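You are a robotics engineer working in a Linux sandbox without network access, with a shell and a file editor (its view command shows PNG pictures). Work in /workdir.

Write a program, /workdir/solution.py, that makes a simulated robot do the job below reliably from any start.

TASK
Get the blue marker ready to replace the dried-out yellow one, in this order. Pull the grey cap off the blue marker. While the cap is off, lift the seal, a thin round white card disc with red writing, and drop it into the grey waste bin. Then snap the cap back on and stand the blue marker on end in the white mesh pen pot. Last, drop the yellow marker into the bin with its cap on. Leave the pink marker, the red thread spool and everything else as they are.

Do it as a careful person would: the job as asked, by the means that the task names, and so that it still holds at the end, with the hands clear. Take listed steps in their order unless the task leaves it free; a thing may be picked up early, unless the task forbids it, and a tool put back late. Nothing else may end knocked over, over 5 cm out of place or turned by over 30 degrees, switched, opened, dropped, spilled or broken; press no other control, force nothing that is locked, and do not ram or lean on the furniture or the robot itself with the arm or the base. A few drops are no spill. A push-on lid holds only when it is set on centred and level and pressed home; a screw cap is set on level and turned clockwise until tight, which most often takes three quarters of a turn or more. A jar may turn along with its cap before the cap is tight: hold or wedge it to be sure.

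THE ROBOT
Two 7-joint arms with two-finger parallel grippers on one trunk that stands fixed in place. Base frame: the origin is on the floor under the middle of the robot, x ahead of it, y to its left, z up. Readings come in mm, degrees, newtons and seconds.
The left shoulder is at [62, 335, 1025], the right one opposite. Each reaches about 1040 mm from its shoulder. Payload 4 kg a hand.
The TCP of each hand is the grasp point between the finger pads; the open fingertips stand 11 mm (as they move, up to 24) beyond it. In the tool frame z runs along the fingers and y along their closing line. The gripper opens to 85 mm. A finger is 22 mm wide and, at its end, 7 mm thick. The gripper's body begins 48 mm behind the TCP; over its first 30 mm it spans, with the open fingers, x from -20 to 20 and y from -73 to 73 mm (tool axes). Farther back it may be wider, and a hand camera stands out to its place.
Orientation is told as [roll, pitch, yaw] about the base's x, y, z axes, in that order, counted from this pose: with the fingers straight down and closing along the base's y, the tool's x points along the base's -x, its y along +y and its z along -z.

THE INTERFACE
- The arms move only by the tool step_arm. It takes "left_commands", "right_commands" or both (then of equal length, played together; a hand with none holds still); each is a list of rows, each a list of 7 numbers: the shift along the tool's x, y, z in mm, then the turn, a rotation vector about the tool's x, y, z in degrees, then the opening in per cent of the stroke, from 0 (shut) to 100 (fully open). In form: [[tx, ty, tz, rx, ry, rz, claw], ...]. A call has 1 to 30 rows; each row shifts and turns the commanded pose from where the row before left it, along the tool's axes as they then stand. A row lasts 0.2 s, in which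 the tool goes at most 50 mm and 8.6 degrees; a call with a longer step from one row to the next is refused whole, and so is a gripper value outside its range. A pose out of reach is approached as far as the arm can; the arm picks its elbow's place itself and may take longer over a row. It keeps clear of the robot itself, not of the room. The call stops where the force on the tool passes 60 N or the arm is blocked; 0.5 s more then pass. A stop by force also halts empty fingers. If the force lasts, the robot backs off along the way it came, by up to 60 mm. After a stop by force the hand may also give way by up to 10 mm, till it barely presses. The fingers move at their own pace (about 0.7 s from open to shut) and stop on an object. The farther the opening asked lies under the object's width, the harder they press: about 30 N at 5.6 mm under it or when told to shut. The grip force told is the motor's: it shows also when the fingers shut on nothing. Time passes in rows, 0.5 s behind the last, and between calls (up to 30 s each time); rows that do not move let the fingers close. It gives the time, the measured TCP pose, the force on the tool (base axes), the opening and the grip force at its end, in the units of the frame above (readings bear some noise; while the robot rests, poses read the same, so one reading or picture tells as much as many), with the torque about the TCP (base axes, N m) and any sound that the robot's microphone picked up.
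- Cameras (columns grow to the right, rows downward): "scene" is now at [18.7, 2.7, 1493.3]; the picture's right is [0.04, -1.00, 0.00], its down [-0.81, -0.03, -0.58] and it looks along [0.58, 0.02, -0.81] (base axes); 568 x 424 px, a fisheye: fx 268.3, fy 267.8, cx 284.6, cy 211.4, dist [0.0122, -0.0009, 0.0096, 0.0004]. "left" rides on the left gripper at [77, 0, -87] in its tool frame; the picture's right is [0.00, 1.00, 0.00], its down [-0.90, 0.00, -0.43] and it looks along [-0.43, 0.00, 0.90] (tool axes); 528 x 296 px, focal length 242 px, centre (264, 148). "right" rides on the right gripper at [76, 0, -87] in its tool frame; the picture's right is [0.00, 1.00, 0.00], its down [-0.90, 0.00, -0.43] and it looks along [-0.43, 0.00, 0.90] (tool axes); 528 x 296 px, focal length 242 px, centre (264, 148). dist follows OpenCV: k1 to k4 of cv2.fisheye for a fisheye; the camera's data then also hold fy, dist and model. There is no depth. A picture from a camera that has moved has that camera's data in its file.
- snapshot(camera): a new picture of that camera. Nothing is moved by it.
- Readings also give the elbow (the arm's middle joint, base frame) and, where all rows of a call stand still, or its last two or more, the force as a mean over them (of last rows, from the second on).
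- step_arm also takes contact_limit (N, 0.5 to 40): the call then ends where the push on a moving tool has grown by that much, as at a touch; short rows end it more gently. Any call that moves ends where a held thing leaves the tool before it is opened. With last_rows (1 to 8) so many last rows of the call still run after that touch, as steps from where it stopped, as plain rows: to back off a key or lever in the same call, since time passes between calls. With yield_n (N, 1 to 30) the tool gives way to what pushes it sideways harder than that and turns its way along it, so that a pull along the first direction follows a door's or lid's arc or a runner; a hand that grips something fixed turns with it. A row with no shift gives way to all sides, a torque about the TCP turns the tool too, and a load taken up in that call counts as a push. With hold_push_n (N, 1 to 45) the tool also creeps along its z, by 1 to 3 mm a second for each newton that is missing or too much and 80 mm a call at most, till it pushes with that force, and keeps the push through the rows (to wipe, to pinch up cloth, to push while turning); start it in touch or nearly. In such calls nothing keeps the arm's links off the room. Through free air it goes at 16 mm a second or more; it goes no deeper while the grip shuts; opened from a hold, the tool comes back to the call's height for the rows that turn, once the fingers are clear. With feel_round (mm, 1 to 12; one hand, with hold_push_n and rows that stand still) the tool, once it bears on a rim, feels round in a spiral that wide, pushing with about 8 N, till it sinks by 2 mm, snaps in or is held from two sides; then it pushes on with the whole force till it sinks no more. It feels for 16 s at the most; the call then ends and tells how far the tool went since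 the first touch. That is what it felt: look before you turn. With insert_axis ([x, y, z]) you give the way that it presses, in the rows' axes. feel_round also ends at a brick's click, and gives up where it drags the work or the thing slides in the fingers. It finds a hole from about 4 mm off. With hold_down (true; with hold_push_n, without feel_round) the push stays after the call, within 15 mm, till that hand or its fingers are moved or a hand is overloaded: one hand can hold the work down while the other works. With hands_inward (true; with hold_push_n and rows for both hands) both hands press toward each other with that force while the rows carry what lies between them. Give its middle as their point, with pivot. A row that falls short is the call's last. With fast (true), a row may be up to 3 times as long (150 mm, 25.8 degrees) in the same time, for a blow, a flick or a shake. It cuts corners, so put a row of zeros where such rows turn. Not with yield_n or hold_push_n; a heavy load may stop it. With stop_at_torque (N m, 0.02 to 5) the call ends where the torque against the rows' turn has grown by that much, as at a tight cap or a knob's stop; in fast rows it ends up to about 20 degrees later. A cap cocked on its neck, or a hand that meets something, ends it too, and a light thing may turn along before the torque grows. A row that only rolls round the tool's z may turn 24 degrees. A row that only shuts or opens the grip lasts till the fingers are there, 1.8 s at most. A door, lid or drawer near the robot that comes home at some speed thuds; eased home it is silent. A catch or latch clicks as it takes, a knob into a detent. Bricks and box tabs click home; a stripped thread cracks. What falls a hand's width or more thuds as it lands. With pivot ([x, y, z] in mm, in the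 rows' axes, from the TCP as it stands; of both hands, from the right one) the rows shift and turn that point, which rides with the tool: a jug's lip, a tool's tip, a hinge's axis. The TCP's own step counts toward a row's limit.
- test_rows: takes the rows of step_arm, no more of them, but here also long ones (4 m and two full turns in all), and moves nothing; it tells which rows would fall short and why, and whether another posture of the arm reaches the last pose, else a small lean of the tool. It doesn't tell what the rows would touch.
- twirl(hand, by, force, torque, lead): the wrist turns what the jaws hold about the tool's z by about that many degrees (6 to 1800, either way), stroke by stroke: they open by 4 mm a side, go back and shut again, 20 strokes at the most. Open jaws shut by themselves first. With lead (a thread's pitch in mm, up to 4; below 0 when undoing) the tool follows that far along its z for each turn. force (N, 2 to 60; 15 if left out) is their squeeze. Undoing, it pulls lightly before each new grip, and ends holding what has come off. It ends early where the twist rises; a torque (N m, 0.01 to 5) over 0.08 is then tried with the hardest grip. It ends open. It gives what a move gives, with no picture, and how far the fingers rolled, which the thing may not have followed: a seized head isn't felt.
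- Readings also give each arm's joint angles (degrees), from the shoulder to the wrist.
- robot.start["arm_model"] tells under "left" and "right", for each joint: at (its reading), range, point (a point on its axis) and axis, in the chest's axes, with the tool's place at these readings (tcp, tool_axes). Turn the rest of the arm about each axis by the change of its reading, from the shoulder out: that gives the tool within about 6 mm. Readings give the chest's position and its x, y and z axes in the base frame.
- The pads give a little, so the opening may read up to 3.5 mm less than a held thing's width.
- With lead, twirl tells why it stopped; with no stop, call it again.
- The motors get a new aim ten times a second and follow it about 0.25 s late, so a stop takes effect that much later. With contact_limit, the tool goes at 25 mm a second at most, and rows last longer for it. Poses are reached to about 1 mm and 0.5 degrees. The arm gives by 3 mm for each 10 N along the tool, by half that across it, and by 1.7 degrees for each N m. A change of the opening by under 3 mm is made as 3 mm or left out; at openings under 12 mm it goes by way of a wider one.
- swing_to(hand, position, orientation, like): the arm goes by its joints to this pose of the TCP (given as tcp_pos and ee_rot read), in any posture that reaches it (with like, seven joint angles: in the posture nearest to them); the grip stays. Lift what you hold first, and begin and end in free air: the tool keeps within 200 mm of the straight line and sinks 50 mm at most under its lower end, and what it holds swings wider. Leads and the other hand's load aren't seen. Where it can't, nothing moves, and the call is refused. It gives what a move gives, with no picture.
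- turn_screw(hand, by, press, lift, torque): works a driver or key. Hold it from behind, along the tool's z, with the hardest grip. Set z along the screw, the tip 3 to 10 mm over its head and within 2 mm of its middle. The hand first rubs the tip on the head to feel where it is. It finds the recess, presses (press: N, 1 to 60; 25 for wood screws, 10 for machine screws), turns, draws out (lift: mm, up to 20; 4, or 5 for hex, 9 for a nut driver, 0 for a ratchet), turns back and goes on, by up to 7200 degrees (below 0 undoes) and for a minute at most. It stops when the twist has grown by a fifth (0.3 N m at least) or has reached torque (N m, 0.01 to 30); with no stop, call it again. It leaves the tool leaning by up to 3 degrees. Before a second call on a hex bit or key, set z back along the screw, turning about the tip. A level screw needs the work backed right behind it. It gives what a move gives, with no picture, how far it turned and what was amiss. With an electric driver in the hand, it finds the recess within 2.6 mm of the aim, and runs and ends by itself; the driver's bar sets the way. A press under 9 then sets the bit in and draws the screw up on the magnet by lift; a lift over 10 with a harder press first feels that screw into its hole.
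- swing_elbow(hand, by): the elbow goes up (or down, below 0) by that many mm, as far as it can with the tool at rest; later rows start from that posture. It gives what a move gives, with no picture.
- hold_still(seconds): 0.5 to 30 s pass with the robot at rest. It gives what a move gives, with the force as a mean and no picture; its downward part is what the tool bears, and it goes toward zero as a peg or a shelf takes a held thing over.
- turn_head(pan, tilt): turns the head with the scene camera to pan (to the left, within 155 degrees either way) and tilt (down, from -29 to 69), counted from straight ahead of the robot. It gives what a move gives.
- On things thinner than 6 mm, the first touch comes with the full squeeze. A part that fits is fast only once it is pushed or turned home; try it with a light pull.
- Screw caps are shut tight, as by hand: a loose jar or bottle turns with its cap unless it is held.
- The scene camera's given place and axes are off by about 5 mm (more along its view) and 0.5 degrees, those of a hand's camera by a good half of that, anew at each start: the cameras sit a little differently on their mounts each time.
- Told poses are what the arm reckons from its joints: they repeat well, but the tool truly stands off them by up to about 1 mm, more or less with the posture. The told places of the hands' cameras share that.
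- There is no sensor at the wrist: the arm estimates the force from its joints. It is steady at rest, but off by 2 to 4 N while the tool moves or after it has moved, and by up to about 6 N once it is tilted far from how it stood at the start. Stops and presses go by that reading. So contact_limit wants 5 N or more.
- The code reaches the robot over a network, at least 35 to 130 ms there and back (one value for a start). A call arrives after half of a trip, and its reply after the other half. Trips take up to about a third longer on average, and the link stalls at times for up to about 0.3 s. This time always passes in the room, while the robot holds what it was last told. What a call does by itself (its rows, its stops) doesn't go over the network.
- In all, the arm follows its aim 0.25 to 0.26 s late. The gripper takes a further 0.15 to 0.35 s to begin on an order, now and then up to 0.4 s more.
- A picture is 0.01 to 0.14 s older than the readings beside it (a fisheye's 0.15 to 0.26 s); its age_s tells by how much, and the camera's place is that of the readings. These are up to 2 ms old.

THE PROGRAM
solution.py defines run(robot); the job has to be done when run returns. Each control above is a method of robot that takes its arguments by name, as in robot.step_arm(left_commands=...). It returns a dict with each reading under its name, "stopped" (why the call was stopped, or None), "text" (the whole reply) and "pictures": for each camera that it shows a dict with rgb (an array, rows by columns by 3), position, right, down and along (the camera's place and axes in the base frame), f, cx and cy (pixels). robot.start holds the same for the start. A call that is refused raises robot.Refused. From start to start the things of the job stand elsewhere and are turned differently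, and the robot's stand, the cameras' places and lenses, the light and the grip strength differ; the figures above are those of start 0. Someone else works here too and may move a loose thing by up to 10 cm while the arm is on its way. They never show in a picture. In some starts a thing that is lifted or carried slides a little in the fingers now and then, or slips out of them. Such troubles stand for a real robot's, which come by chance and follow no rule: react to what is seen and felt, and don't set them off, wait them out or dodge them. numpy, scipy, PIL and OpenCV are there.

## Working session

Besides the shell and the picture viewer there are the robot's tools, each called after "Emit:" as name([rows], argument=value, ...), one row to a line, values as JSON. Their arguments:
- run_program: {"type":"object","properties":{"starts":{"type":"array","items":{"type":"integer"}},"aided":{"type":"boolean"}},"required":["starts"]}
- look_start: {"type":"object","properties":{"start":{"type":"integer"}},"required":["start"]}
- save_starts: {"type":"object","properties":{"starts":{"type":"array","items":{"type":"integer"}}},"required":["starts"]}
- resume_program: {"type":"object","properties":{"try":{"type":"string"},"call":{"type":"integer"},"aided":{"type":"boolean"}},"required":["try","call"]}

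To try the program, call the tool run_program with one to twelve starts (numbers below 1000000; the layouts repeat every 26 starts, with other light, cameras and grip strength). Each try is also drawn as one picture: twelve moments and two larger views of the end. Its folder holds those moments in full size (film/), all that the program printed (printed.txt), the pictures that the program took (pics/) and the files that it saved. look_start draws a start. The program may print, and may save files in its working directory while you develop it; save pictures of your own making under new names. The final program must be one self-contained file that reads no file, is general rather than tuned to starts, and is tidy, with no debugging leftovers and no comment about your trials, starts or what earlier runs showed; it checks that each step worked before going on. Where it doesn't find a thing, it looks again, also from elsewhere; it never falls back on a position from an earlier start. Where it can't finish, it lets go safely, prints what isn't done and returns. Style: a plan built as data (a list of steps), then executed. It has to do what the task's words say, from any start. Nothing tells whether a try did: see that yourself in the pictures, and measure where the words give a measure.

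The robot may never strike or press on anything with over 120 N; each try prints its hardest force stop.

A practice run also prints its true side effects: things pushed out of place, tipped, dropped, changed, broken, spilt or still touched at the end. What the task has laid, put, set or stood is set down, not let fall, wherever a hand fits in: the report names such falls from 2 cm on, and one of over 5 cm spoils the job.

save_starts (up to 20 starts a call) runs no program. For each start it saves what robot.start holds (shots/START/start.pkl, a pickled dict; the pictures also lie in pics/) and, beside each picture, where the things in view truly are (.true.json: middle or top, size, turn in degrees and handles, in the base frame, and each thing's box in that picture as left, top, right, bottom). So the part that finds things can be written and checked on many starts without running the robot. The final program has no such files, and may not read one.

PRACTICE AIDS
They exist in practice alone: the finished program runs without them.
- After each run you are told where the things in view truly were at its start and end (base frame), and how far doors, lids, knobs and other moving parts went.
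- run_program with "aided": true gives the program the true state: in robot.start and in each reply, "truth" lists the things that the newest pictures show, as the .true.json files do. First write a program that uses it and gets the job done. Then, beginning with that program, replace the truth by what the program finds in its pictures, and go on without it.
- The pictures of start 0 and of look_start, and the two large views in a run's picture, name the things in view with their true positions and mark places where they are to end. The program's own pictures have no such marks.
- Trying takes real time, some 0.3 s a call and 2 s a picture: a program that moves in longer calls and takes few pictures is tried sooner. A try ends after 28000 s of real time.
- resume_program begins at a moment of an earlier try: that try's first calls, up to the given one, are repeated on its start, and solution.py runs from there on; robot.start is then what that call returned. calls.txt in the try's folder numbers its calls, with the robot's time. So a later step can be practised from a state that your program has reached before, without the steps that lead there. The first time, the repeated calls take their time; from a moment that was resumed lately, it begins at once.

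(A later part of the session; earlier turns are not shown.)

View /workdir/pics/m0.png

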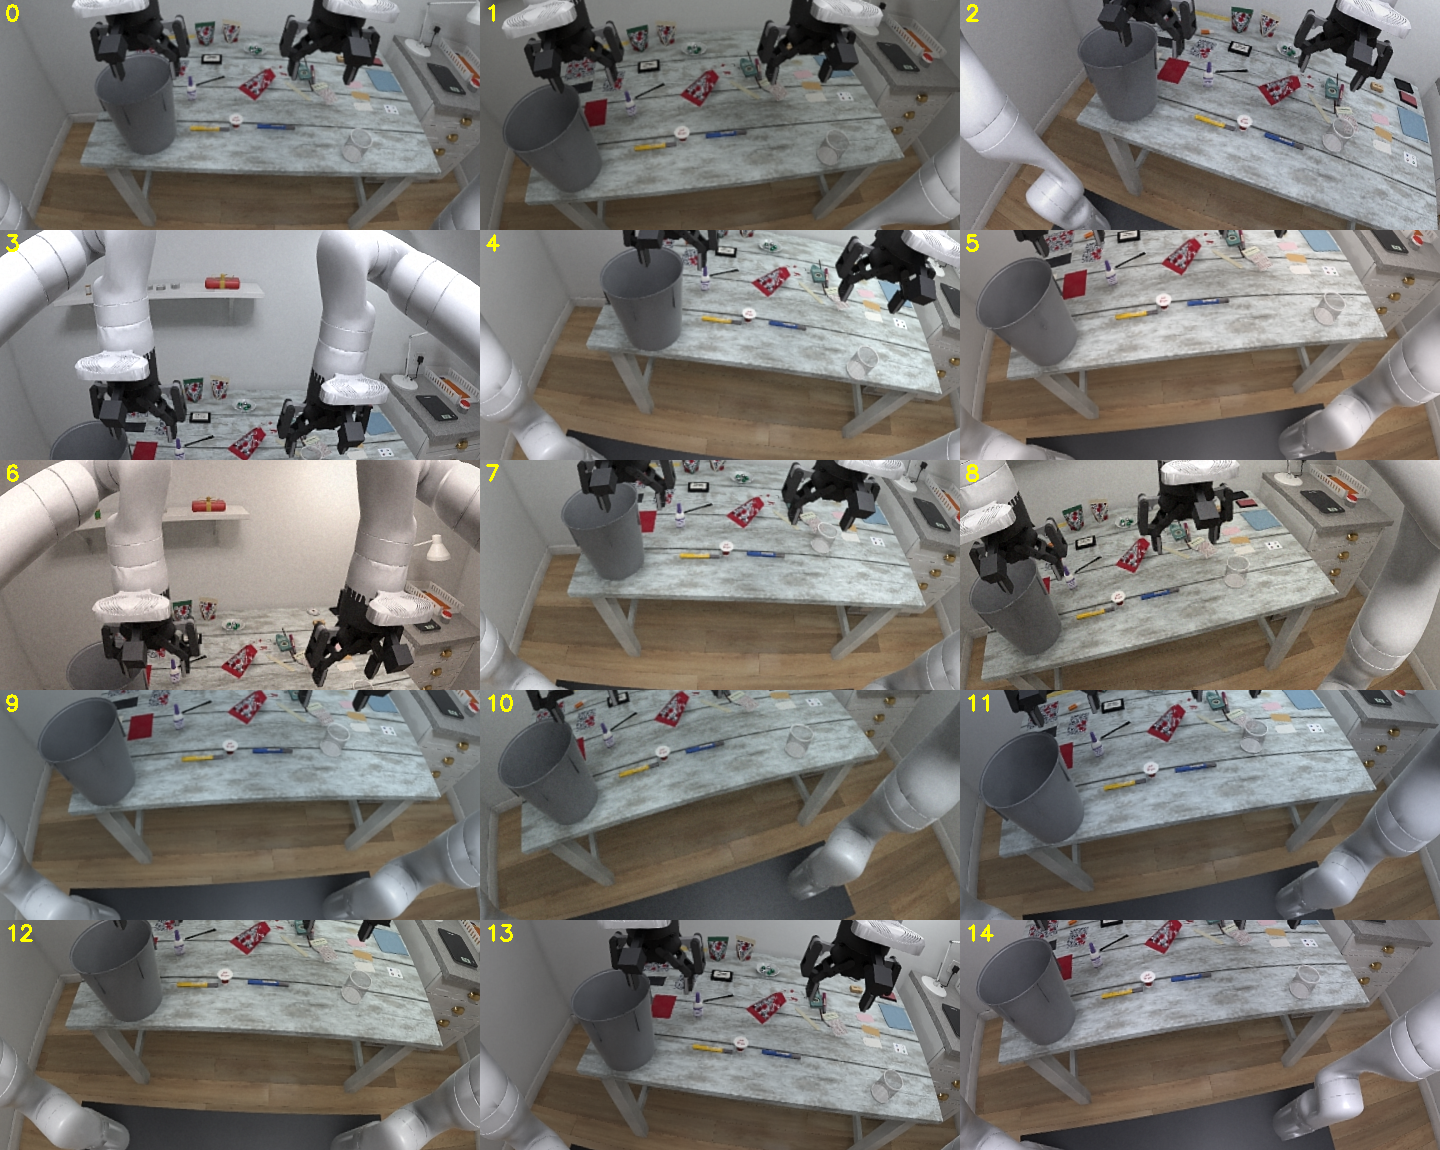

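View /workdir/pics/m1.png

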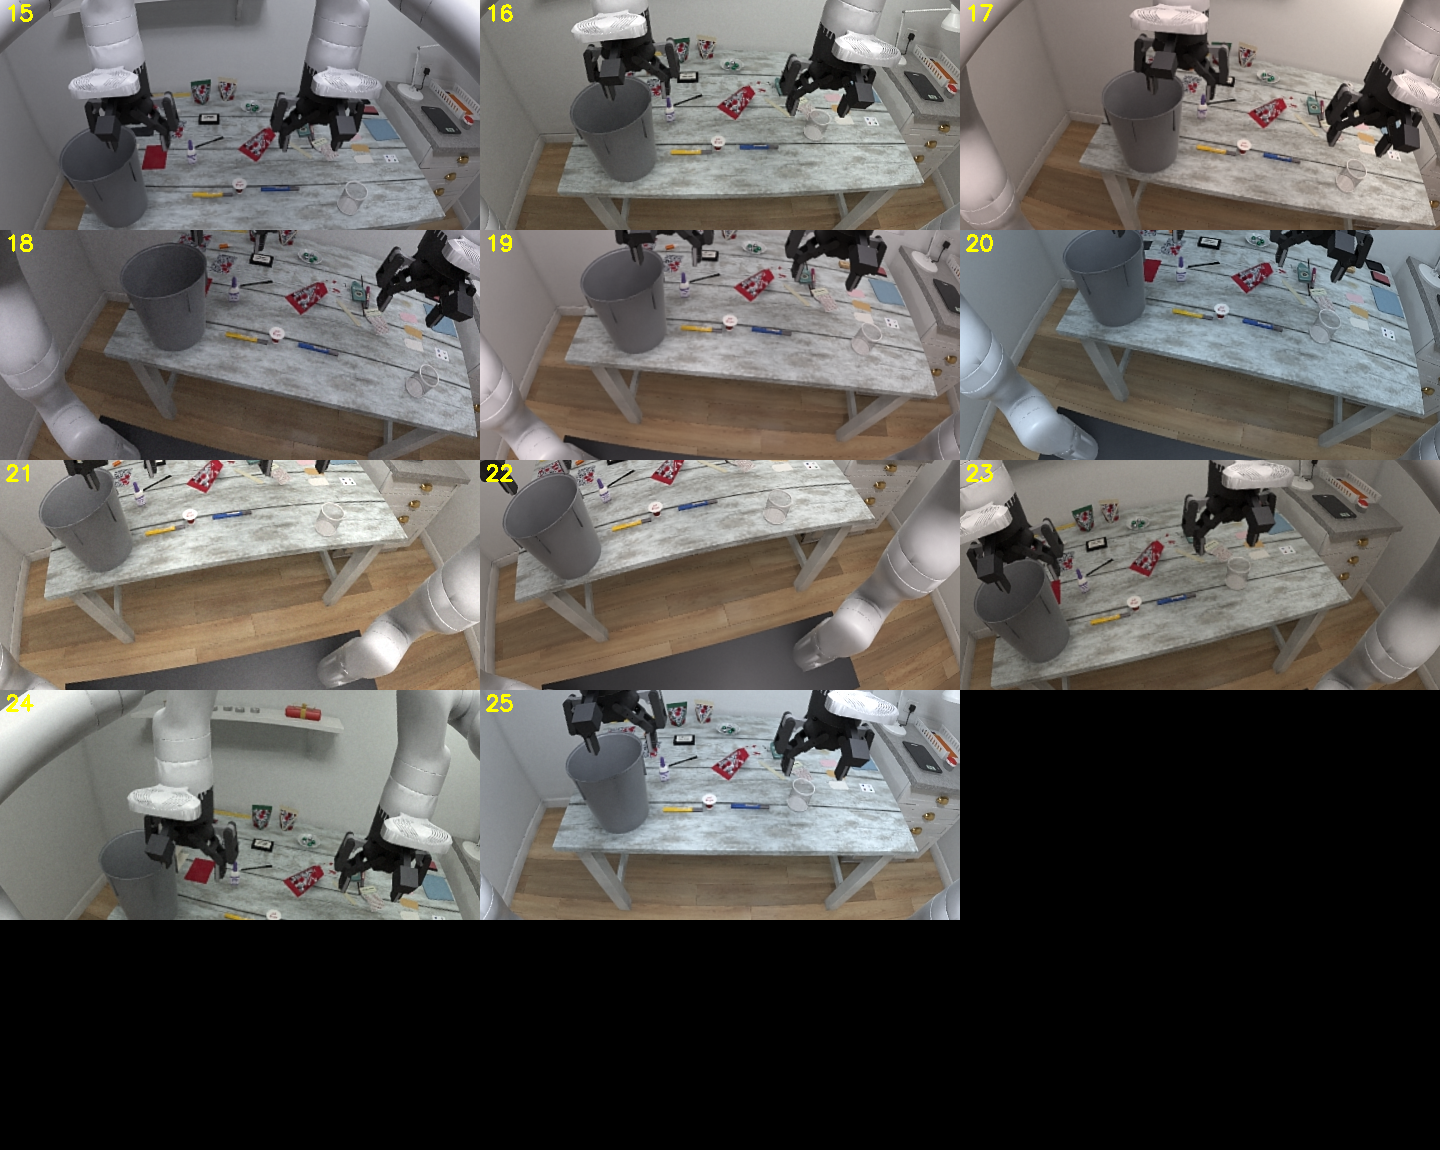

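View /workdir/pics/a.png

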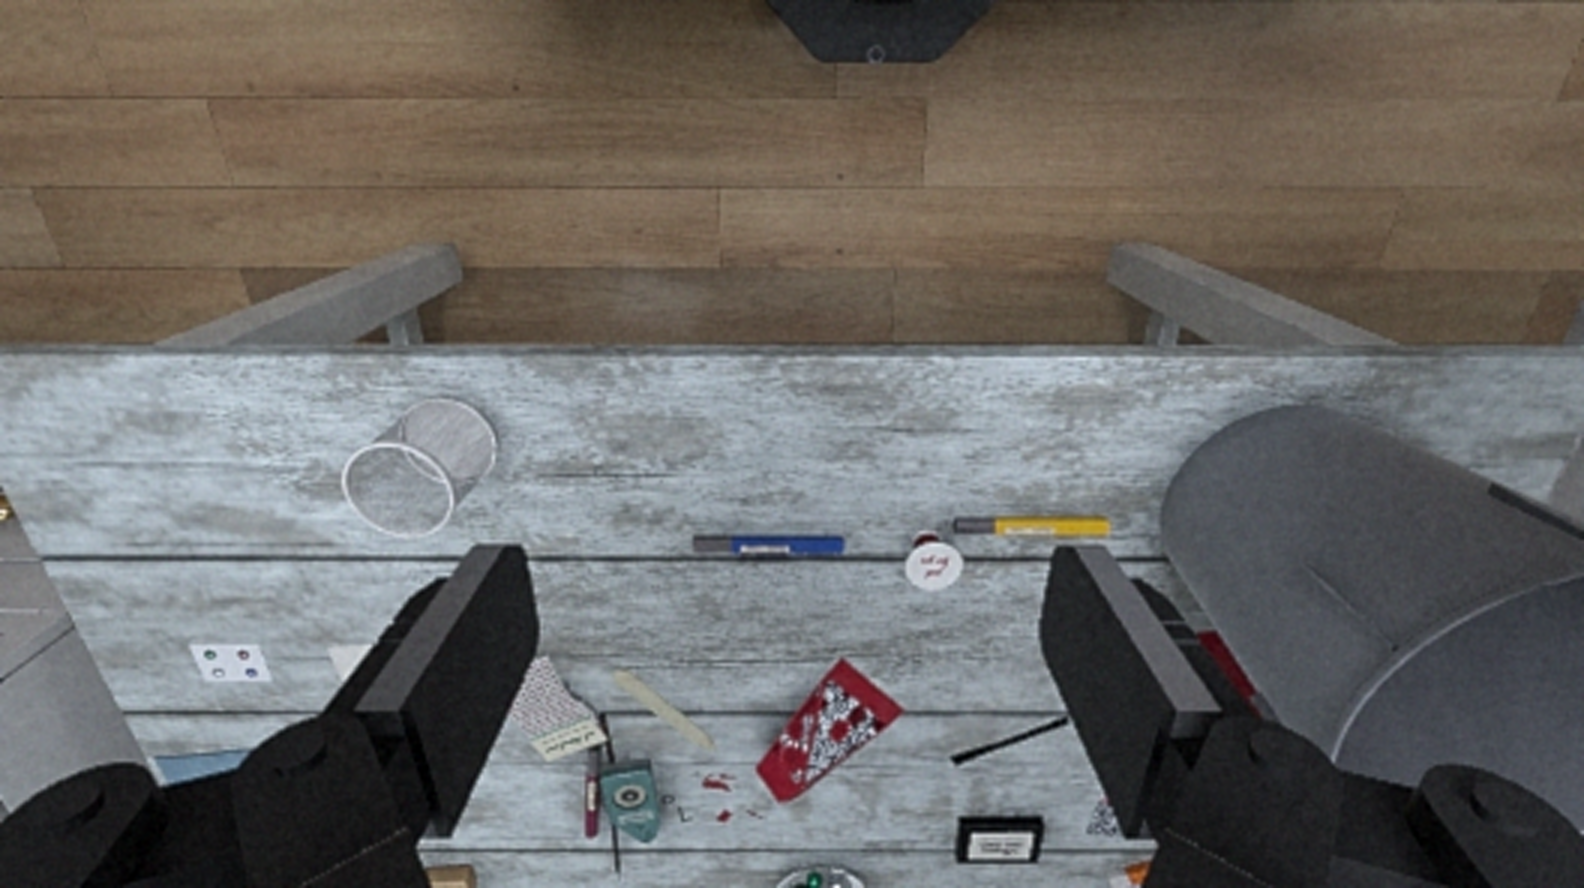

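```bash
mkdir -p /workdir/dev; cd /workdir; cat > dev/base0.py <<'E'
import numpy as np, pickle
from scipy.spatial.transform import Rotation as Rot
R0=np.diag([-1.,1.,-1.])
def rpy(r): return Rot.from_euler('xyz',r,degrees=True).as_matrix()@R0
def to_rpy(R): return Rot.from_matrix(R@R0).as_euler('xyz',degrees=True)
def axes(z,x):
    z=np.array(z,float); z/=np.linalg.norm(z); x=np.array(x,float); x=x-z*(x@z); x/=np.linalg.norm(x)
    return np.column_stack([x,np.cross(z,x),z])
class B:
    def __init__(s,robot):
        s.r=robot; s.last=robot.start; s.claw={'left':100,'right':100}
    def pose(s,h): return np.array(s.last[h+'_tcp_pos']),rpy(s.last[h+'_ee_rot'])
    def rows(s,h,p,R,claw=None,step=40,turn=8,n=1):
        p0,Ra=s.pose(h); R=Ra if R is None else R
        if claw is not None: s.claw[h]=claw
        rv=Rot.from_matrix(Ra.T@R).as_rotvec(degrees=True); d=np.array(p,float)-p0
        n=int(max(n,np.ceil(np.linalg.norm(d)/step),np.ceil(np.linalg.norm(rv)/turn)))
        out=[];dR=Rot.from_rotvec(rv/n,degrees=True).as_matrix()
        for i in range(n):
            out.append([*map(float,Ra.T@d/n),*map(float,rv/n),float(s.claw[h])]); Ra=Ra@dR
        return out
    def go(s,h,p,R=None,claw=None,step=40,turn=8,**k):
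        rows=s.rows(h,p,R,claw,step,turn)
        for i in range(0,len(rows),30):
            s.last=s.r.step_arm(**{h+'_commands':rows[i:i+30]},**k)
            if s.last['stopped']: break
        s.show(h)
        return s.last
    def show(s,h,tag=''):
        l=s.last
        print(tag,h,'t',l['clock'],l[h+'_tcp_pos'],l[h+'_ee_rot'],'F',l[h+'_ft_force'],'M',l[h+'_moment'],'w',l[h+'_grip_width'],l[h+'_gripper_force'],'q',l[h+'_joint angles'],l['stopped'],[x for x in l['text'].split('\n') if 'sound' in x.lower() or 'heard' in x.lower()])
    def snap(s,c):
        r=s.r.snapshot(camera=c); return r['pictures'][c]
E
cat > dev/e1.py <<'E'
def run(robot):
    b=B(robot)
    print(robot.start['truth'])
    r=b.go('right',[500,-300,1100],rpy([0,0,-45]))
    print(r['text']); print(r.keys(), list(r['pictures'].keys()))
    r=b.go('right',[545,-432,1000],rpy([0,0,-90])); b.snap('right')
    r=b.go('right',[545,-432,900],rpy([0,0,-90])); b.snap('right')
    r=b.go('right',[650,-200,900],rpy([0,0,-90])); b.snap('right')
    t=np.radians(40)
    Rr=axes([0,np.sin(t),-np.cos(t)],[0,1,0])
    r=b.go('right',[650,-200,820],Rr); b.snap('right')
    r=b.go('right',[600,-300,950],Rr)
    r=b.go('left',[450,20,1150],rpy([0,0,60]))
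    r=b.go('left',[650,20,900],rpy([0,0,90])); b.snap('left')
    r=b.go('left',[650,-10,850],rpy([0,0,90])); b.snap('left')
    r=b.go('left',[600,-10,950],rpy([0,0,90]))
    for az in (0,-15,-30):
      for sg in (1,-1):
        t=np.radians(22);a=np.radians(az)
        Rs=axes([np.cos(t)*np.cos(a),np.cos(t)*np.sin(a),-np.sin(t)],[0,-sg,0])
        rows=b.rows('left',[590,-10,830],Rs)
        print(az,sg,robot.test_rows(left_commands=rows)['text'])
    Rs=axes([np.cos(t),0,-np.sin(t)],[0,-1,0])
    r=b.go('left',[560,-10,900],Rs,claw=20); b.snap('left')
    r=b.go('left',[570,-10,830],Rs); b.snap('left'); b.snap('scene')
    r=b.go('right',[560,-130,830],axes([0,np.sin(1.1),-np.cos(1.1)],[0,1,1])); b.snap('right')
E
cat dev/base0.py dev/e1.py > solution.py
```

```text
(no output)
```

Emit:
run_program(starts=[0], aided=true)

```text
start 0: the program ran to its end; ended at 27 s after 29 calls; force stops 0; side effects: none; picture: runs/004_start0/film.png
truly, at the start (base frame, mm): marker middle [650.0, -152.0, 768.0], turned -90.0 degrees; round greeting topper middle [650.0, -10.0, 803.0], turned -90.0 degrees; pen pot top [545.0, -432.0, 764.0], turned -119.0 degrees; marker middle [630.0, 88.0, 768.0], turned -90.0 degrees
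truly, at the end (base frame, mm): marker middle [650.0, -152.0, 768.0], turned -90.0 degrees; round greeting topper middle [650.0, -10.0, 803.0], turned -90.0 degrees; pen pot top [545.0, -432.0, 764.0], turned -119.0 degrees; marker middle [630.0, 88.0, 768.0], turned -90.0 degrees; thread spool middle [650.0, -10.0, 781.0], turned -90.0 degrees; marker cap middle [630.0, 31.0, 768.0], turned -90.0 degrees; glue bottle middle [790.0, 165.0, 816.0], turned -70.0 degrees; glue cap middle [790.0, 165.0, 861.0], turned -70.0 degrees; gift box lip middle [845.0, -94.0, 783.0], turned to -0.0 degrees (shut 0.0, open 36.0); pen pot middle [545.0, -432.0, 809.0], turned -119.0 degrees; gift box lip middle [871.0, -69.0, 783.0], turned to -0.0 degrees (shut 0.0, open 36.0); unfinished gift box middle [858.0, -117.0, 780.0], turned 44.0 degrees; waste bin middle [610.0, 300.0, 895.0], turned -90.0 degrees; bone folder middle [865.0, -267.0, 763.0], turned -139.0 degrees; tapered flap middle [902.0, -152.0, 815.0], turned to -2.0 degrees (shut 90.0, open -2.0); glue spreader middle [908.0, 101.0, 762.0], turned 118.0 degrees
truly, parts that move: rhinestone pack end turns from -30 (shut) to 30 (open) degrees: 16.5 at the start, 16.5 to 16.5 on the way, 16.5 at the end; gift box lip turns from 0 (shut) to 36 (open) degrees: -0 at the start, -0 to -0 on the way, -0 at the end; tapered flap turns from 90 (shut) to -2 (open) degrees: -2 at the start, -2 to -2 on the way, -2 at the end; square flap turns from 90 (shut) to 6 (open) degrees: 6 at the start, 6 to 6 on the way, 6 at the end; gift box side turns from 0 (shut) to 10 (open) degrees: 0 at the start, 0 to 0 on the way, 0 at the end; gift box lip turns from 0 (shut) to 36 (open) degrees: -0 at the start, -0 to -0 on the way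, -0 at the end
'left_ee_rot', 'left_ft_force', 'left_moment', 'left_grip_width', 'left_gripper_force', 'left_joint angles', 'left_elbow', 'right_tcp_pos', 'right_ee_rot', 'right_ft_force', 'right_moment', 'right_grip_width', 'right_gripper_force', 'right_joint angles', 'right_elbow', "right joints allow a turn about the tool's z of", 'chest position', 'chest axes', 'head pan, tilt', 'truth', 'pictures']) []
 right t 4.6 [545.0, -432.4, 999.9] [-0.1, 0.0, -89.9] F [-1.1, -0.2, 1.2] M [0.13, -0.24, -0.05] w 85.3 0.1 q [0.8, 28.0, 20.7, 79.4, -9.9, 74.4, 110.5] None []
 right t 6.7 [545.4, -433.1, 900.6] [0.1, -0.1, -89.9] F [0.1, -1.1, 0.6] M [0.2, 0.13, -0.02] w 85.3 0.1 q [0.4, 33.7, 19.8, 89.6, -12.6, 58.8, 113.0] None []
 right t 8.8 [651.3, -199.9, 899.9] [0.0, -0.2, -90.0] F [0.0, -0.8, 0.5] M [0.09, -0.2, -0.08] w 85.3 0.0 q [20.9, 47.6, 18.5, 62.3, -14.0, 72.2, 86.3] None []
 right t 10.9 [649.1, -200.0, 819.9] [0.1, 40.1, -90.0] F [-1.5, 0.3, 0.4] M [-0.22, -0.18, -0.18] w 85.3 0.0 q [-8.7, 56.6, -3.8, 73.2, -42.1, 63.0, 120.5] None []
 right t 12.8 [600.4, -299.9, 949.8] [0.2, 40.1, -90.0] F [-3.0, 0.3, 1.7] M [-0.25, -0.41, -0.34] w 85.3 0.1 q [-18.4, 43.0, -1.5, 74.8, -37.9, 78.7, 120.3] None []
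 left t 15.0 [450.0, 20.6, 1150.2] [0.1, 0.0, 60.1] F [-0.5, 1.5, -1.0] M [-0.36, -0.02, -0.23] w 85.3 0.1 q [37.4, 26.9, -1.7, 52.2, 0.8, 101.0, 81.1] None []
 left t 17.4 [650.7, 19.3, 899.6] [0.2, 0.2, 90.2] F [0.2, 0.0, -0.3] M [-0.24, 0.19, -0.16] w 85.3 0.1 q [29.3, 57.7, 5.7, 39.6, -5.1, 82.9, 64.2] None []
 left t 18.6 [650.1, -9.9, 850.7] [-0.2, -0.3, 89.7] F [0.9, 1.3, -1.5] M [-0.38, 0.28, -0.02] w 85.3 0.0 q [31.6, 62.2, 5.6, 38.8, -4.7, 79.1, 62.2] None []
 left t 19.9 [599.1, -10.0, 948.9] [-0.4, 0.3, 90.2] F [-1.0, 0.2, -1.4] M [-0.15, 0.06, -0.07] w 85.3 0.0 q [33.8, 50.0, 4.9, 46.7, -3.9, 83.0, 59.5] None []
0 1 every row is in reach
0 -1 every row is in reach
-15 1 every row is in reach
-15 -1 every row is in reach
-30 1 every row is in reach
-30 -1 every row is in reach
 left t 23.2 [559.8, -10.3, 901.6] [-67.6, -0.1, 90.1] F [3.4, 3.0, 1.2] M [-0.4, 0.65, -0.37] w 17.3 0.1 q [101.3, 72.7, 73.5, 117.1, 12.2, -10.6, 0.9] None []
 left t 24.4 [570.9, -9.1, 828.8] [-68.3, -0.3, 89.7] F [4.0, 3.5, 2.1] M [-0.43, 0.89, -0.25] w 17.3 0.0 q [99.4, 84.8, 70.3, 114.9, 5.4, -14.5, -3.2] None []
 right t 26.5 [559.8, -130.1, 830.6] [-0.5, 63.0, -90.5] F [-3.0, -0.7, 2.3] M [-0.21, -0.36, -0.35] w 85.3 0.1 q [-18.8, 59.7, -16.4, 93.3, -58.7, 59.9, 144.4] None []
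```

```bash
cd /workdir; ls runs/004_start0 runs/004_start0/pics; head -c 3500 runs/004_start0/printed.txt | tail -c 2500; cat runs/004_start0/calls.txt | cut -c1-150 | head -8
cat > dev/mont.py <<'E'
import sys,cv2,numpy as np
# usage: mont.py out scale cols files...
out,sc,cols=sys.argv[1],float(sys.argv[2]),int(sys.argv[3])
ims=[]
for f in sys.argv[4:]:
    crop=None
    if '@' in f: f,c=f.split('@'); crop=list(map(int,c.split(',')))
    im=cv2.imread(f)
    if crop: im=im[crop[1]:crop[3],crop[0]:crop[2]]
    im=cv2.resize(im,None,fx=sc,fy=sc,interpolation=cv2.INTER_CUBIC if sc>=1 else cv2.INTER_AREA)
    cv2.putText(im,'/'.join(f.split('/')[-3::2])[-30:],(3,12),0,0.42,(0,255,255),1)
    ims.append(im)
H=max(i.shape[0] for i in ims);W=max(i.shape[1] for i in ims)
ims=[cv2.copyMakeBorder(i,0,H-i.shape[0],0,W-i.shape[1],0) for i in ims]
while len(ims)%cols: ims.append(ims[0]*0)
cv2.imwrite(out,np.vstack([np.hstack(ims[i:i+cols]) for i in range(0,len(ims),cols)]))
E
python3 dev/mont.py pics/a.png 1.4 2 $(ls runs/004_start0/pics/*.png | grep -v 000_ | grep -v scene)
```

```text
runs/004_start0:
calls.txt
film
film.png
pics
printed.txt
solution.py

runs/004_start0/pics:
000_left.json
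000_left.png
000_right.json
000_right.png
000_scene.json
000_scene.png
003_right.json
003_right.png
006_right.json
006_right.png
008_right.json
008_right.png
010_right.json
010_right.png
015_left.json
015_left.png
018_left.json
018_left.png
027_left.json
027_left.png
030_left.json
030_left.png
031_scene.json
031_scene.png
033_right.json
033_right.png

right_ee_rot: [0.0, 0.0, -45.0]
right_ft_force: [-0.2, -0.3, 0.0]
right_moment: [0.13, -0.11, -0.17]
right_grip_width: 85.3
right_gripper_force: 0.0
right_joint angles: [9.8, 17.4, 8.7, 75.7, -2.6, 87.0, 133.7]
right_elbow: [186.0, -314.0, 1425.9]
right joints allow a turn about the tool's z of: [350.0, -40.0]
chest position: [0.1, 0.1, 1024.9]
chest axes: [[1.0, 0.0, 0.0], [0.0, 1.0, 0.0], [0.0, 0.0, 1.0]]
head pan, tilt: [2.1, 54.4]
dict_keys(['stopped', 'text', 'clock', 'left_tcp_pos', 'left_ee_rot', 'left_ft_force', 'left_moment', 'left_grip_width', 'left_gripper_force', 'left_joint angles', 'left_elbow', 'right_tcp_pos', 'right_ee_rot', 'right_ft_force', 'right_moment', 'right_grip_width', 'right_gripper_force', 'right_joint angles', 'right_elbow', "right joints allow a turn about the tool's z of", 'chest position', 'chest axes', 'head pan, tilt', 'truth', 'pictures']) []
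 right t 4.6 [545.0, -432.4, 999.9] [-0.1, 0.0, -89.9] F [-1.1, -0.2, 1.2] M [0.13, -0.24, -0.05] w 85.3 0.1 q [0.8, 28.0, 20.7, 79.4, -9.9, 74.4, 110.5] None []
 right t 6.7 [545.4, -433.1, 900.6] [0.1, -0.1, -89.9] F [0.1, -1.1, 0.6] M [0.2, 0.13, -0.02] w 85.3 0.1 q [0.4, 33.7, 19.8, 89.6, -12.6, 58.8, 113.0] None []
 right t 8.8 [651.3, -199.9, 899.9] [0.0, -0.2, -90.0] F [0.0, -0.8, 0.5] M [0.09, -0.2, -0.08] w 85.3 0.0 q [20.9, 47.6, 18.5, 62.3, -14.0, 72.2, 86.3] None []
 right t 10.9 [649.1, -200.0, 819.9] [0.1, 40.1, -90.0] F [-1.5, 0.3, 0.4] M [-0.22, -0.18, -0.18] w 85.3 0.0 q [-8.7, 56.6, -3.8, 73.2, -42.1, 63.0, 120.5] None []
 right t 12.8 [600.4, -299.9, 949.8] [0.2, 40.1, -90.0] F [-3.0, 0.3, 1.7] M [-0.25, -0.41, -0.34] w 85.3 0.1 q [-18.4, 43.0, -1.5, 74.8, -37.9, 78.7, 120.3] None []
 left t 15.0 [450.0, 20.6, 1150.2] [0.1, 0.0, 60.1] F [-0.5, 1.5, -1.0] M [-0.36, -0.02, -0.23] w 85.3 0.1 q [37.4, 26.9, -1.7, 52.2, 0.8, 101.0, 81.1] None []
 left t 17.4 [650.7, 19.3, 899.6] [0.2, 0.2, 90.2] F [0.2, 0.0, -0.3] M [-0.24, 0.19, -0.16] w 85.3 0.1 q [29.3, 57.7, 5.7, 39.6, -5.1, 82.9, 64.2] None []
 left t 18.6 [650.1, -9.9, 850.7] [-0.2, -0.3, 89.7] F [0.9, 1.3, -1.5] M [-0.38, 0.28, -0.02] w 85.3 0.0 q [31.6, 62.2, 5.6, 38.8, -4.7, 79.1, 62.2] None []
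 left t 19.9 [599.1, -10.0, 948.9] [-0.4, 0.3, 90.2] F [-1.0, 0.2, -1.4] M [-0.15, 0.06, -0.07] w 85.3 0.0 q [33.8, 50.0, 4.9, 46.7, -3.9, 83.0, 59.5] None []
0 1 every row is in reach
0 -1 every row is in reach
-15 1 every row is in reach
-15 -1 every row is in reach
-30 1 every row is in reach
-30 -1 every row is in r1 2.7 s step_arm
2 4.6 s step_arm
3 4.7 s snapshot
4 6.7 s step_arm
5 6.8 s snapshot
6 8.8 s step_arm
7 8.9 s snapshot
8 10.9 s step_arm
```

View /workdir/pics/a.png

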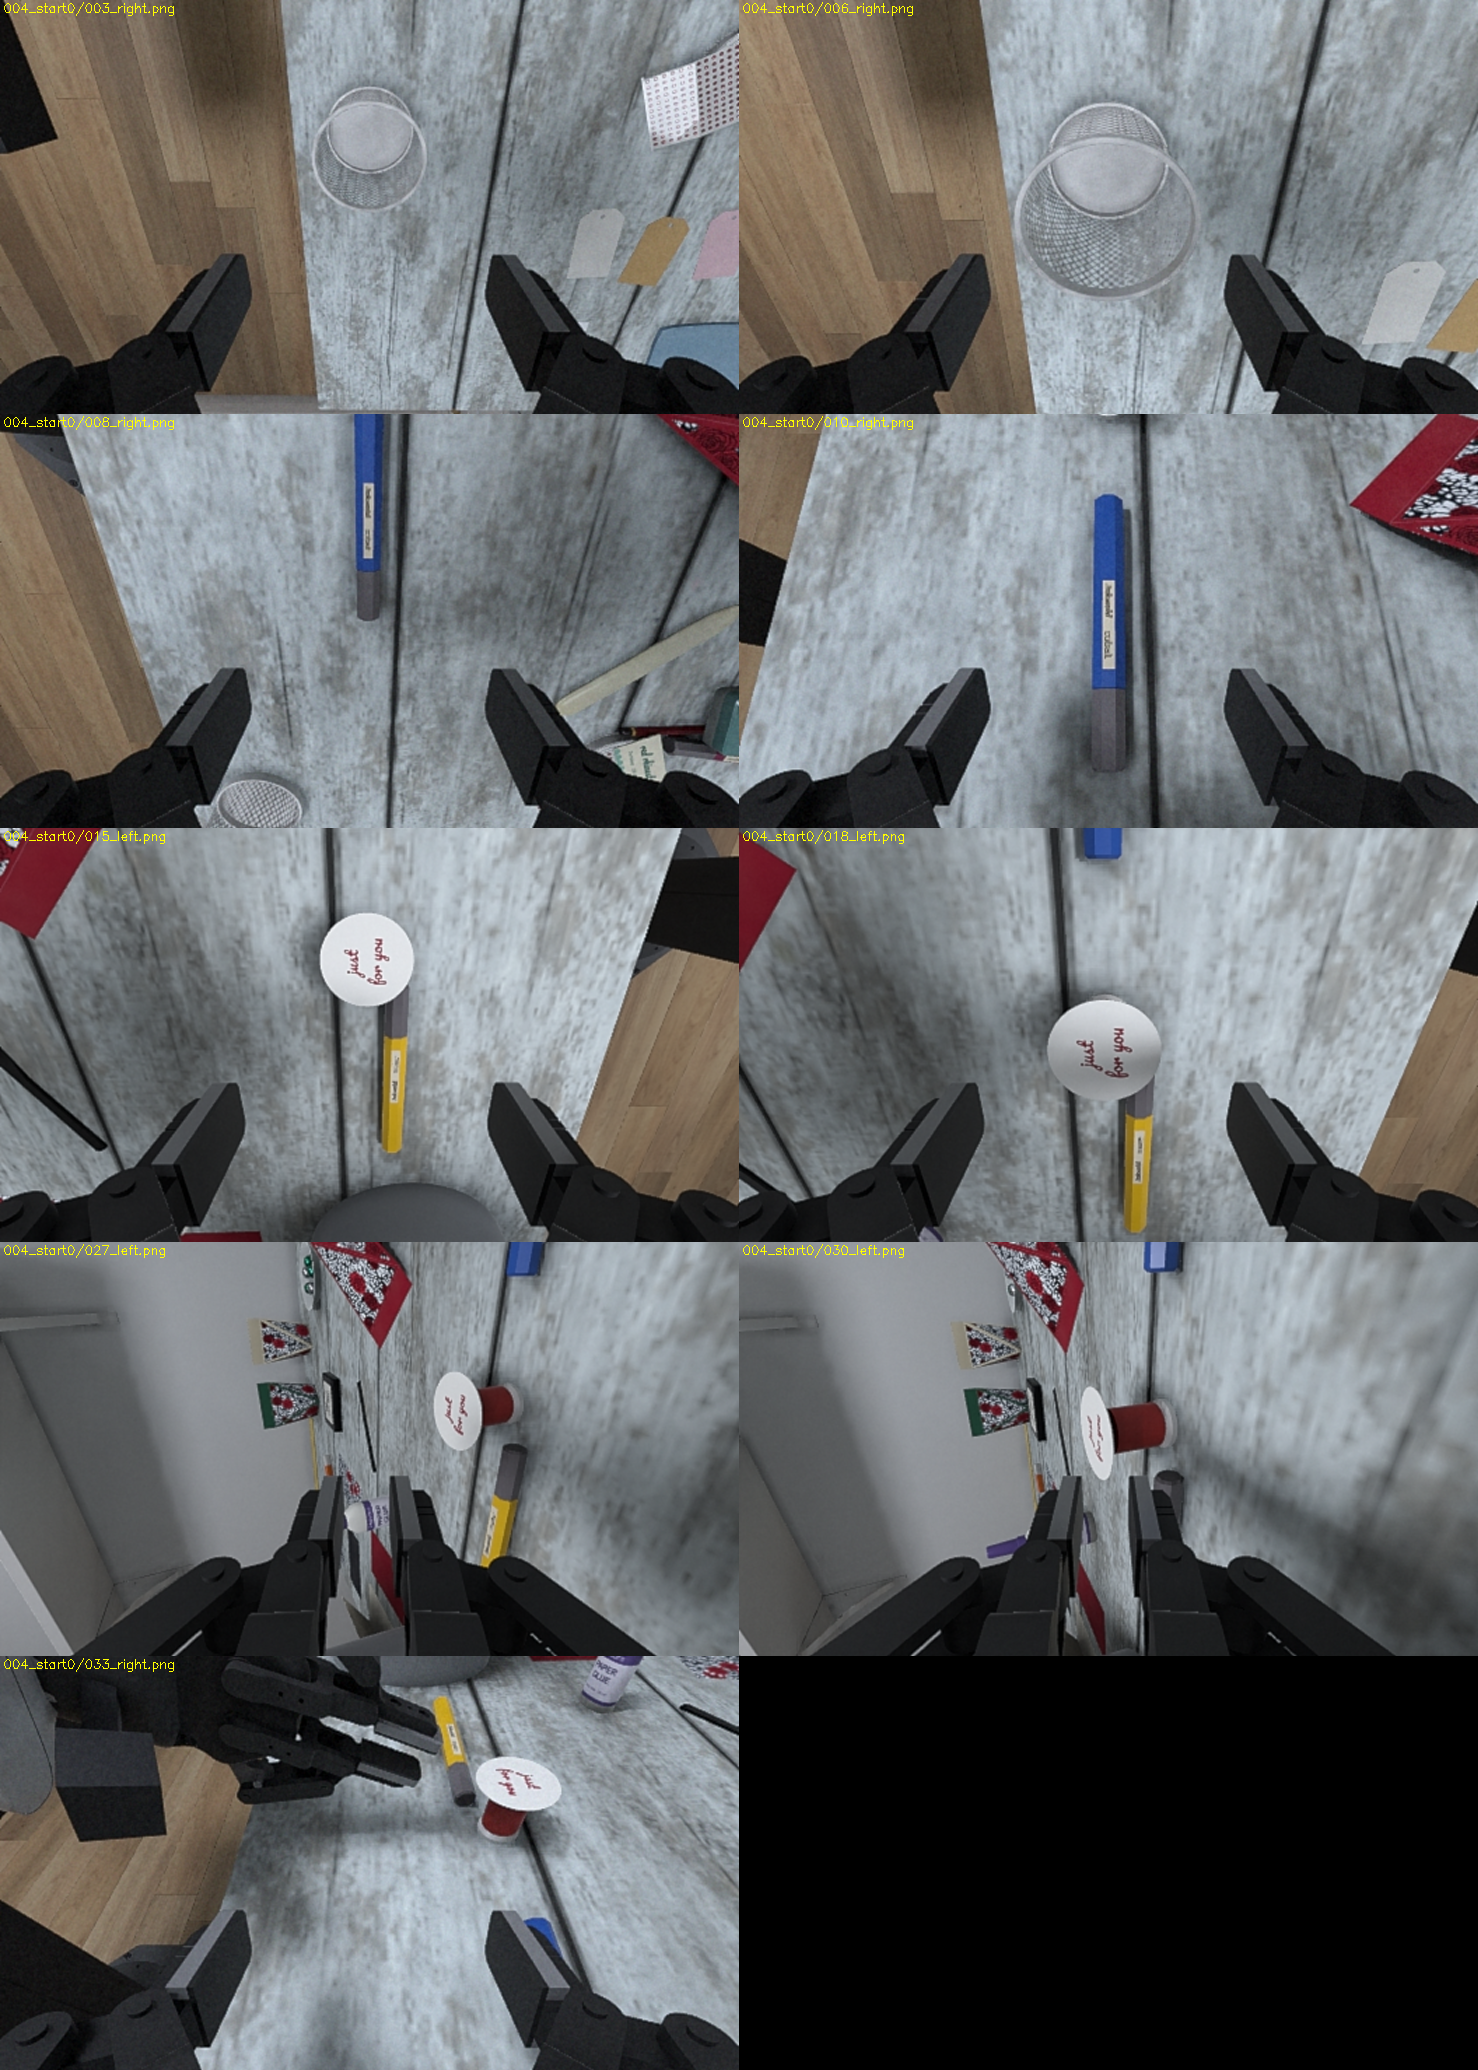

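View /workdir/runs/004_start0/film.png

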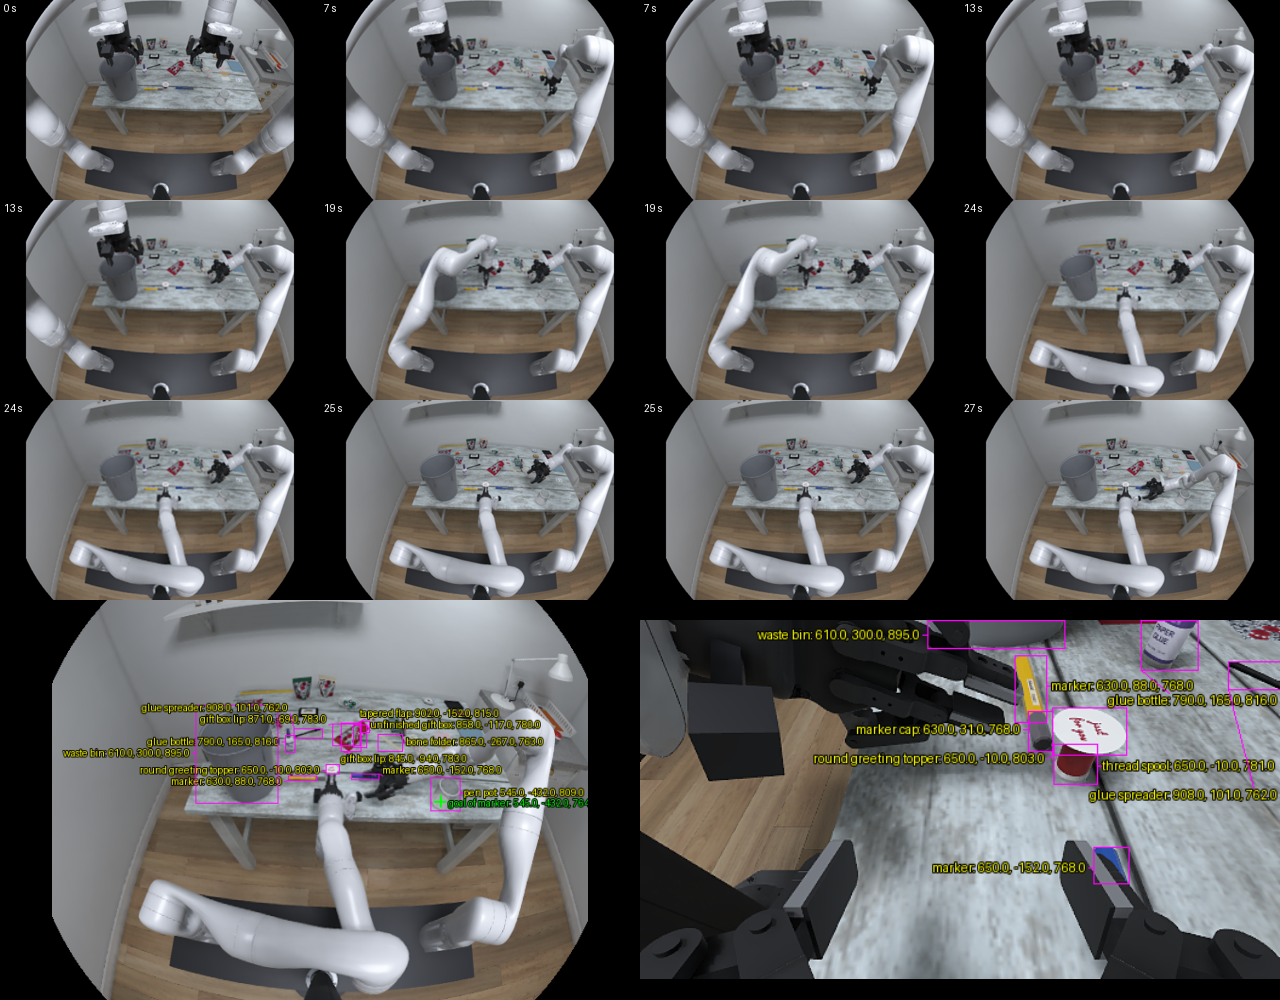

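```bash
cd /workdir; cat > dev/cam.py <<'E'
import json,cv2,numpy as np
def load(path):
    c=json.load(open(path.replace('.png','.json')))
    for k in('position','right','down','along','dist'):
        if k in c: c[k]=np.array(c[k])
    c['rgb']=cv2.imread(path)[:,:,::-1].copy()
    return c
def project(c,P):
    P=np.asarray(P,float)-c['position']
    x,y,z=P@c['right'],P@c['down'],P@c['along']
    if c.get('model')=='fisheye':
        r=np.hypot(x,y)+1e-9; t=np.arctan2(r,z); k=c['dist']
        td=t*(1+k[0]*t**2+k[1]*t**4+k[2]*t**6+k[3]*t**8)
        return np.stack([c['cx']+c['f']*td*x/r,c['cy']+c['fy']*td*y/r],-1)
    return np.stack([c['cx']+c['f']*x/z,c['cy']+c['f']*y/z],-1)
def ortho(c,cx,cy,z,half,res):
    g=np.arange(-half,half+1e-6,res)
    X,Y=np.meshgrid(cx-g,cy-g,indexing='ij')
    uv=project(c,np.stack([X,Y,X*0+z],-1)).astype(np.float32)
    return cv2.remap(c['rgb'],uv[...,0],uv[...,1],cv2.INTER_CUBIC)
def grid(im,half,res,step=10):
    im=im.copy()
    for v in np.arange(-(half//step)*step,half+1,step):
        p=int(round((v+half)/res))
        col=(255,0,0) if v==0 else (0,255,0)
        im[p:p+1,::4]=col; im[::4,p:p+1]=col
    return im
E
python3 - <<'E'
import sys; sys.path.insert(0,'dev')
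from cam import *
d='runs/004_start0/pics/'
a=grid(ortho(load(d+'010_right.png'),650,-152,772,90,.36),90,.36)
b=grid(ortho(load(d+'006_right.png'),545,-432,858,60,.24),60,.24)
c=grid(ortho(load(d+'006_right.png'),545,-432,764,60,.24),60,.24)
e=grid(ortho(load(d+'018_left.png'),650,-10,803,40,.16),40,.16)
f=grid(ortho(load(d+'033_right.png'),650,-10,762,40,.16),40,.16)
g=grid(ortho(load(d+'003_right.png'),545,-432,858,60,.24),60,.24)
cv2.imwrite('pics/a.png',np.vstack([np.hstack([a,b,c]),np.hstack([e,f,g])])[:,:,::-1])
E
```

```text
(no output)
```

View /workdir/pics/a.png

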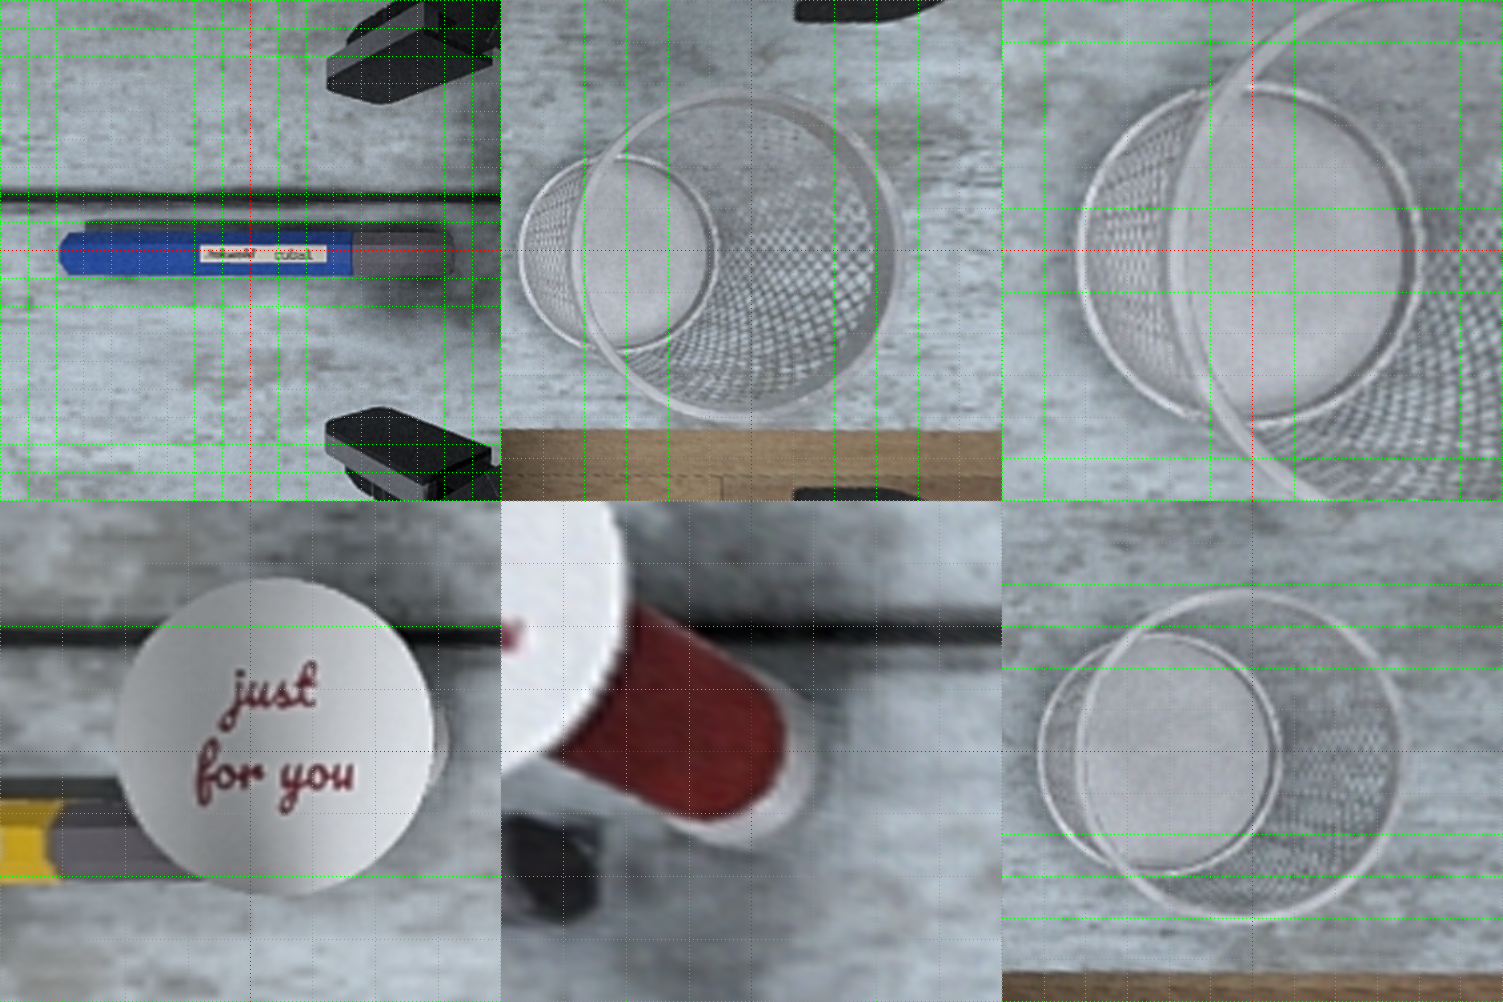

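```bash
cd /workdir; cat > dev/e2.py <<'E'
def tr(b,names):
    for t in b.last.get('truth',[]):
        if any(n in t['name'] for n in names): print('   T',{k:v for k,v in t.items() if k!='box'})
def run(robot):
    b=B(robot)
    def snap(c):
        r=robot.snapshot(camera=c)
        for t in r.get('truth',[]):
            if any(n in t['name'] for n in ('marker','topper','spool','pot')): print('   T',{k:v for k,v in t.items() if k!='box'})
    M=np.array([650,-152,768.]); S=np.array([650,-10,803.]); P=np.array([545,-432,764.]); BIN=np.array([610,300.])
    t=np.radians(35)
    Rr=axes([0,np.sin(t),-np.cos(t)],[0,1,0]); Rl=axes([0,-np.sin(t),-np.cos(t)],[0,-1,0])
    zt=760+1.5+23.5*np.cos(t)+11*np.sin(t); off=23.5*np.sin(t)-11*np.cos(t)
    pr=np.array([650,-152-58-off,zt]); pl=np.array([650,-152+30+off,zt])
    up=np.array([0,0,1.])
    b.go('right',pr+[0,-20,120],Rr,claw=45)
    b.go('left',[450,20,1150],rpy([0,0,60]))
    b.go('left',pl+[0,0,150],Rl,claw=45)
    b.go('left',pl+[0,0,20],Rl); b.go('left',pl,Rl,step=8); snap('left')
    b.go('left',pl,Rl,claw=0)
    b.go('right',pr+[0,0,20],Rr); b.go('right',pr,Rr,step=8); snap('right')
    b.go('right',pr,Rr,claw=0); snap('right'); snap('scene')
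    for d in (1,2,3,4,6,8,12,20,45):
        r=b.go('right',pr+[0,-d,0],Rr,step=4); b.show('left')
    print(r['text'])
    snap('right'); snap('left')
    b.go('left',pl,Rl,claw=45); b.go('left',pl+[0,0,120],Rl); snap('left')
    b.go('right',pr+[0,-100,20],Rr)
    a=np.radians(16)
    Rs=axes([np.cos(a),0,-np.sin(a)],[0,-1,0]); z=Rs[:,2]; u=np.array([np.sin(a),0,np.cos(a)])
    tip=S+[-17,0,0]+u*9
    ps=tip-z*23.5
    b.go('left',ps+[-50,0,100],Rs,claw=32)
    b.go('left',ps+[-30,0,10],Rs); b.go('left',ps+[-30,0,0],Rs,contact_limit=8); snap('left')
    b.go('left',ps,Rs,step=5); snap('left')
    b.go('left',ps,Rs,claw=0); snap('left')
    b.go('left',ps+[0,0,30],Rs,step=10); snap('left'); snap('scene')
    b.go('left',[560,-10,1120],Rs)
    a=np.radians(60);Rb=axes([np.cos(a),0,-np.sin(a)],[0,-1,0])
    b.go('left',[600,300,1100],Rb); b.go('left',[600,300,1040],Rb); snap('left')
    r=b.go('left',[600,300,1040],Rb,claw=50); print(r['text']); snap('left')
    b.go('left',[600,300,1120],Rb); b.go('left',[600,20,1120],Rl,claw=45)
    b.go('left',pl+[0,0,80],Rl); snap('left')
    b.go('left',pl+[0,0,20],Rl); b.go('left',pl,Rl,step=8); b.go('left',pl,Rl,claw=0)
    b.go('right',pr+[0,-40,0],Rr); snap('right');snap('left')
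    for d in (25,15,8,5,3,2,1,0,-1,-2,-3,-4,-5):
        r=b.go('right',pr+[0,-d,0],Rr,step=4); b.show('left')
    snap('right')
E
cat dev/base0.py dev/e2.py > solution.py
```

```text
(no output)
```

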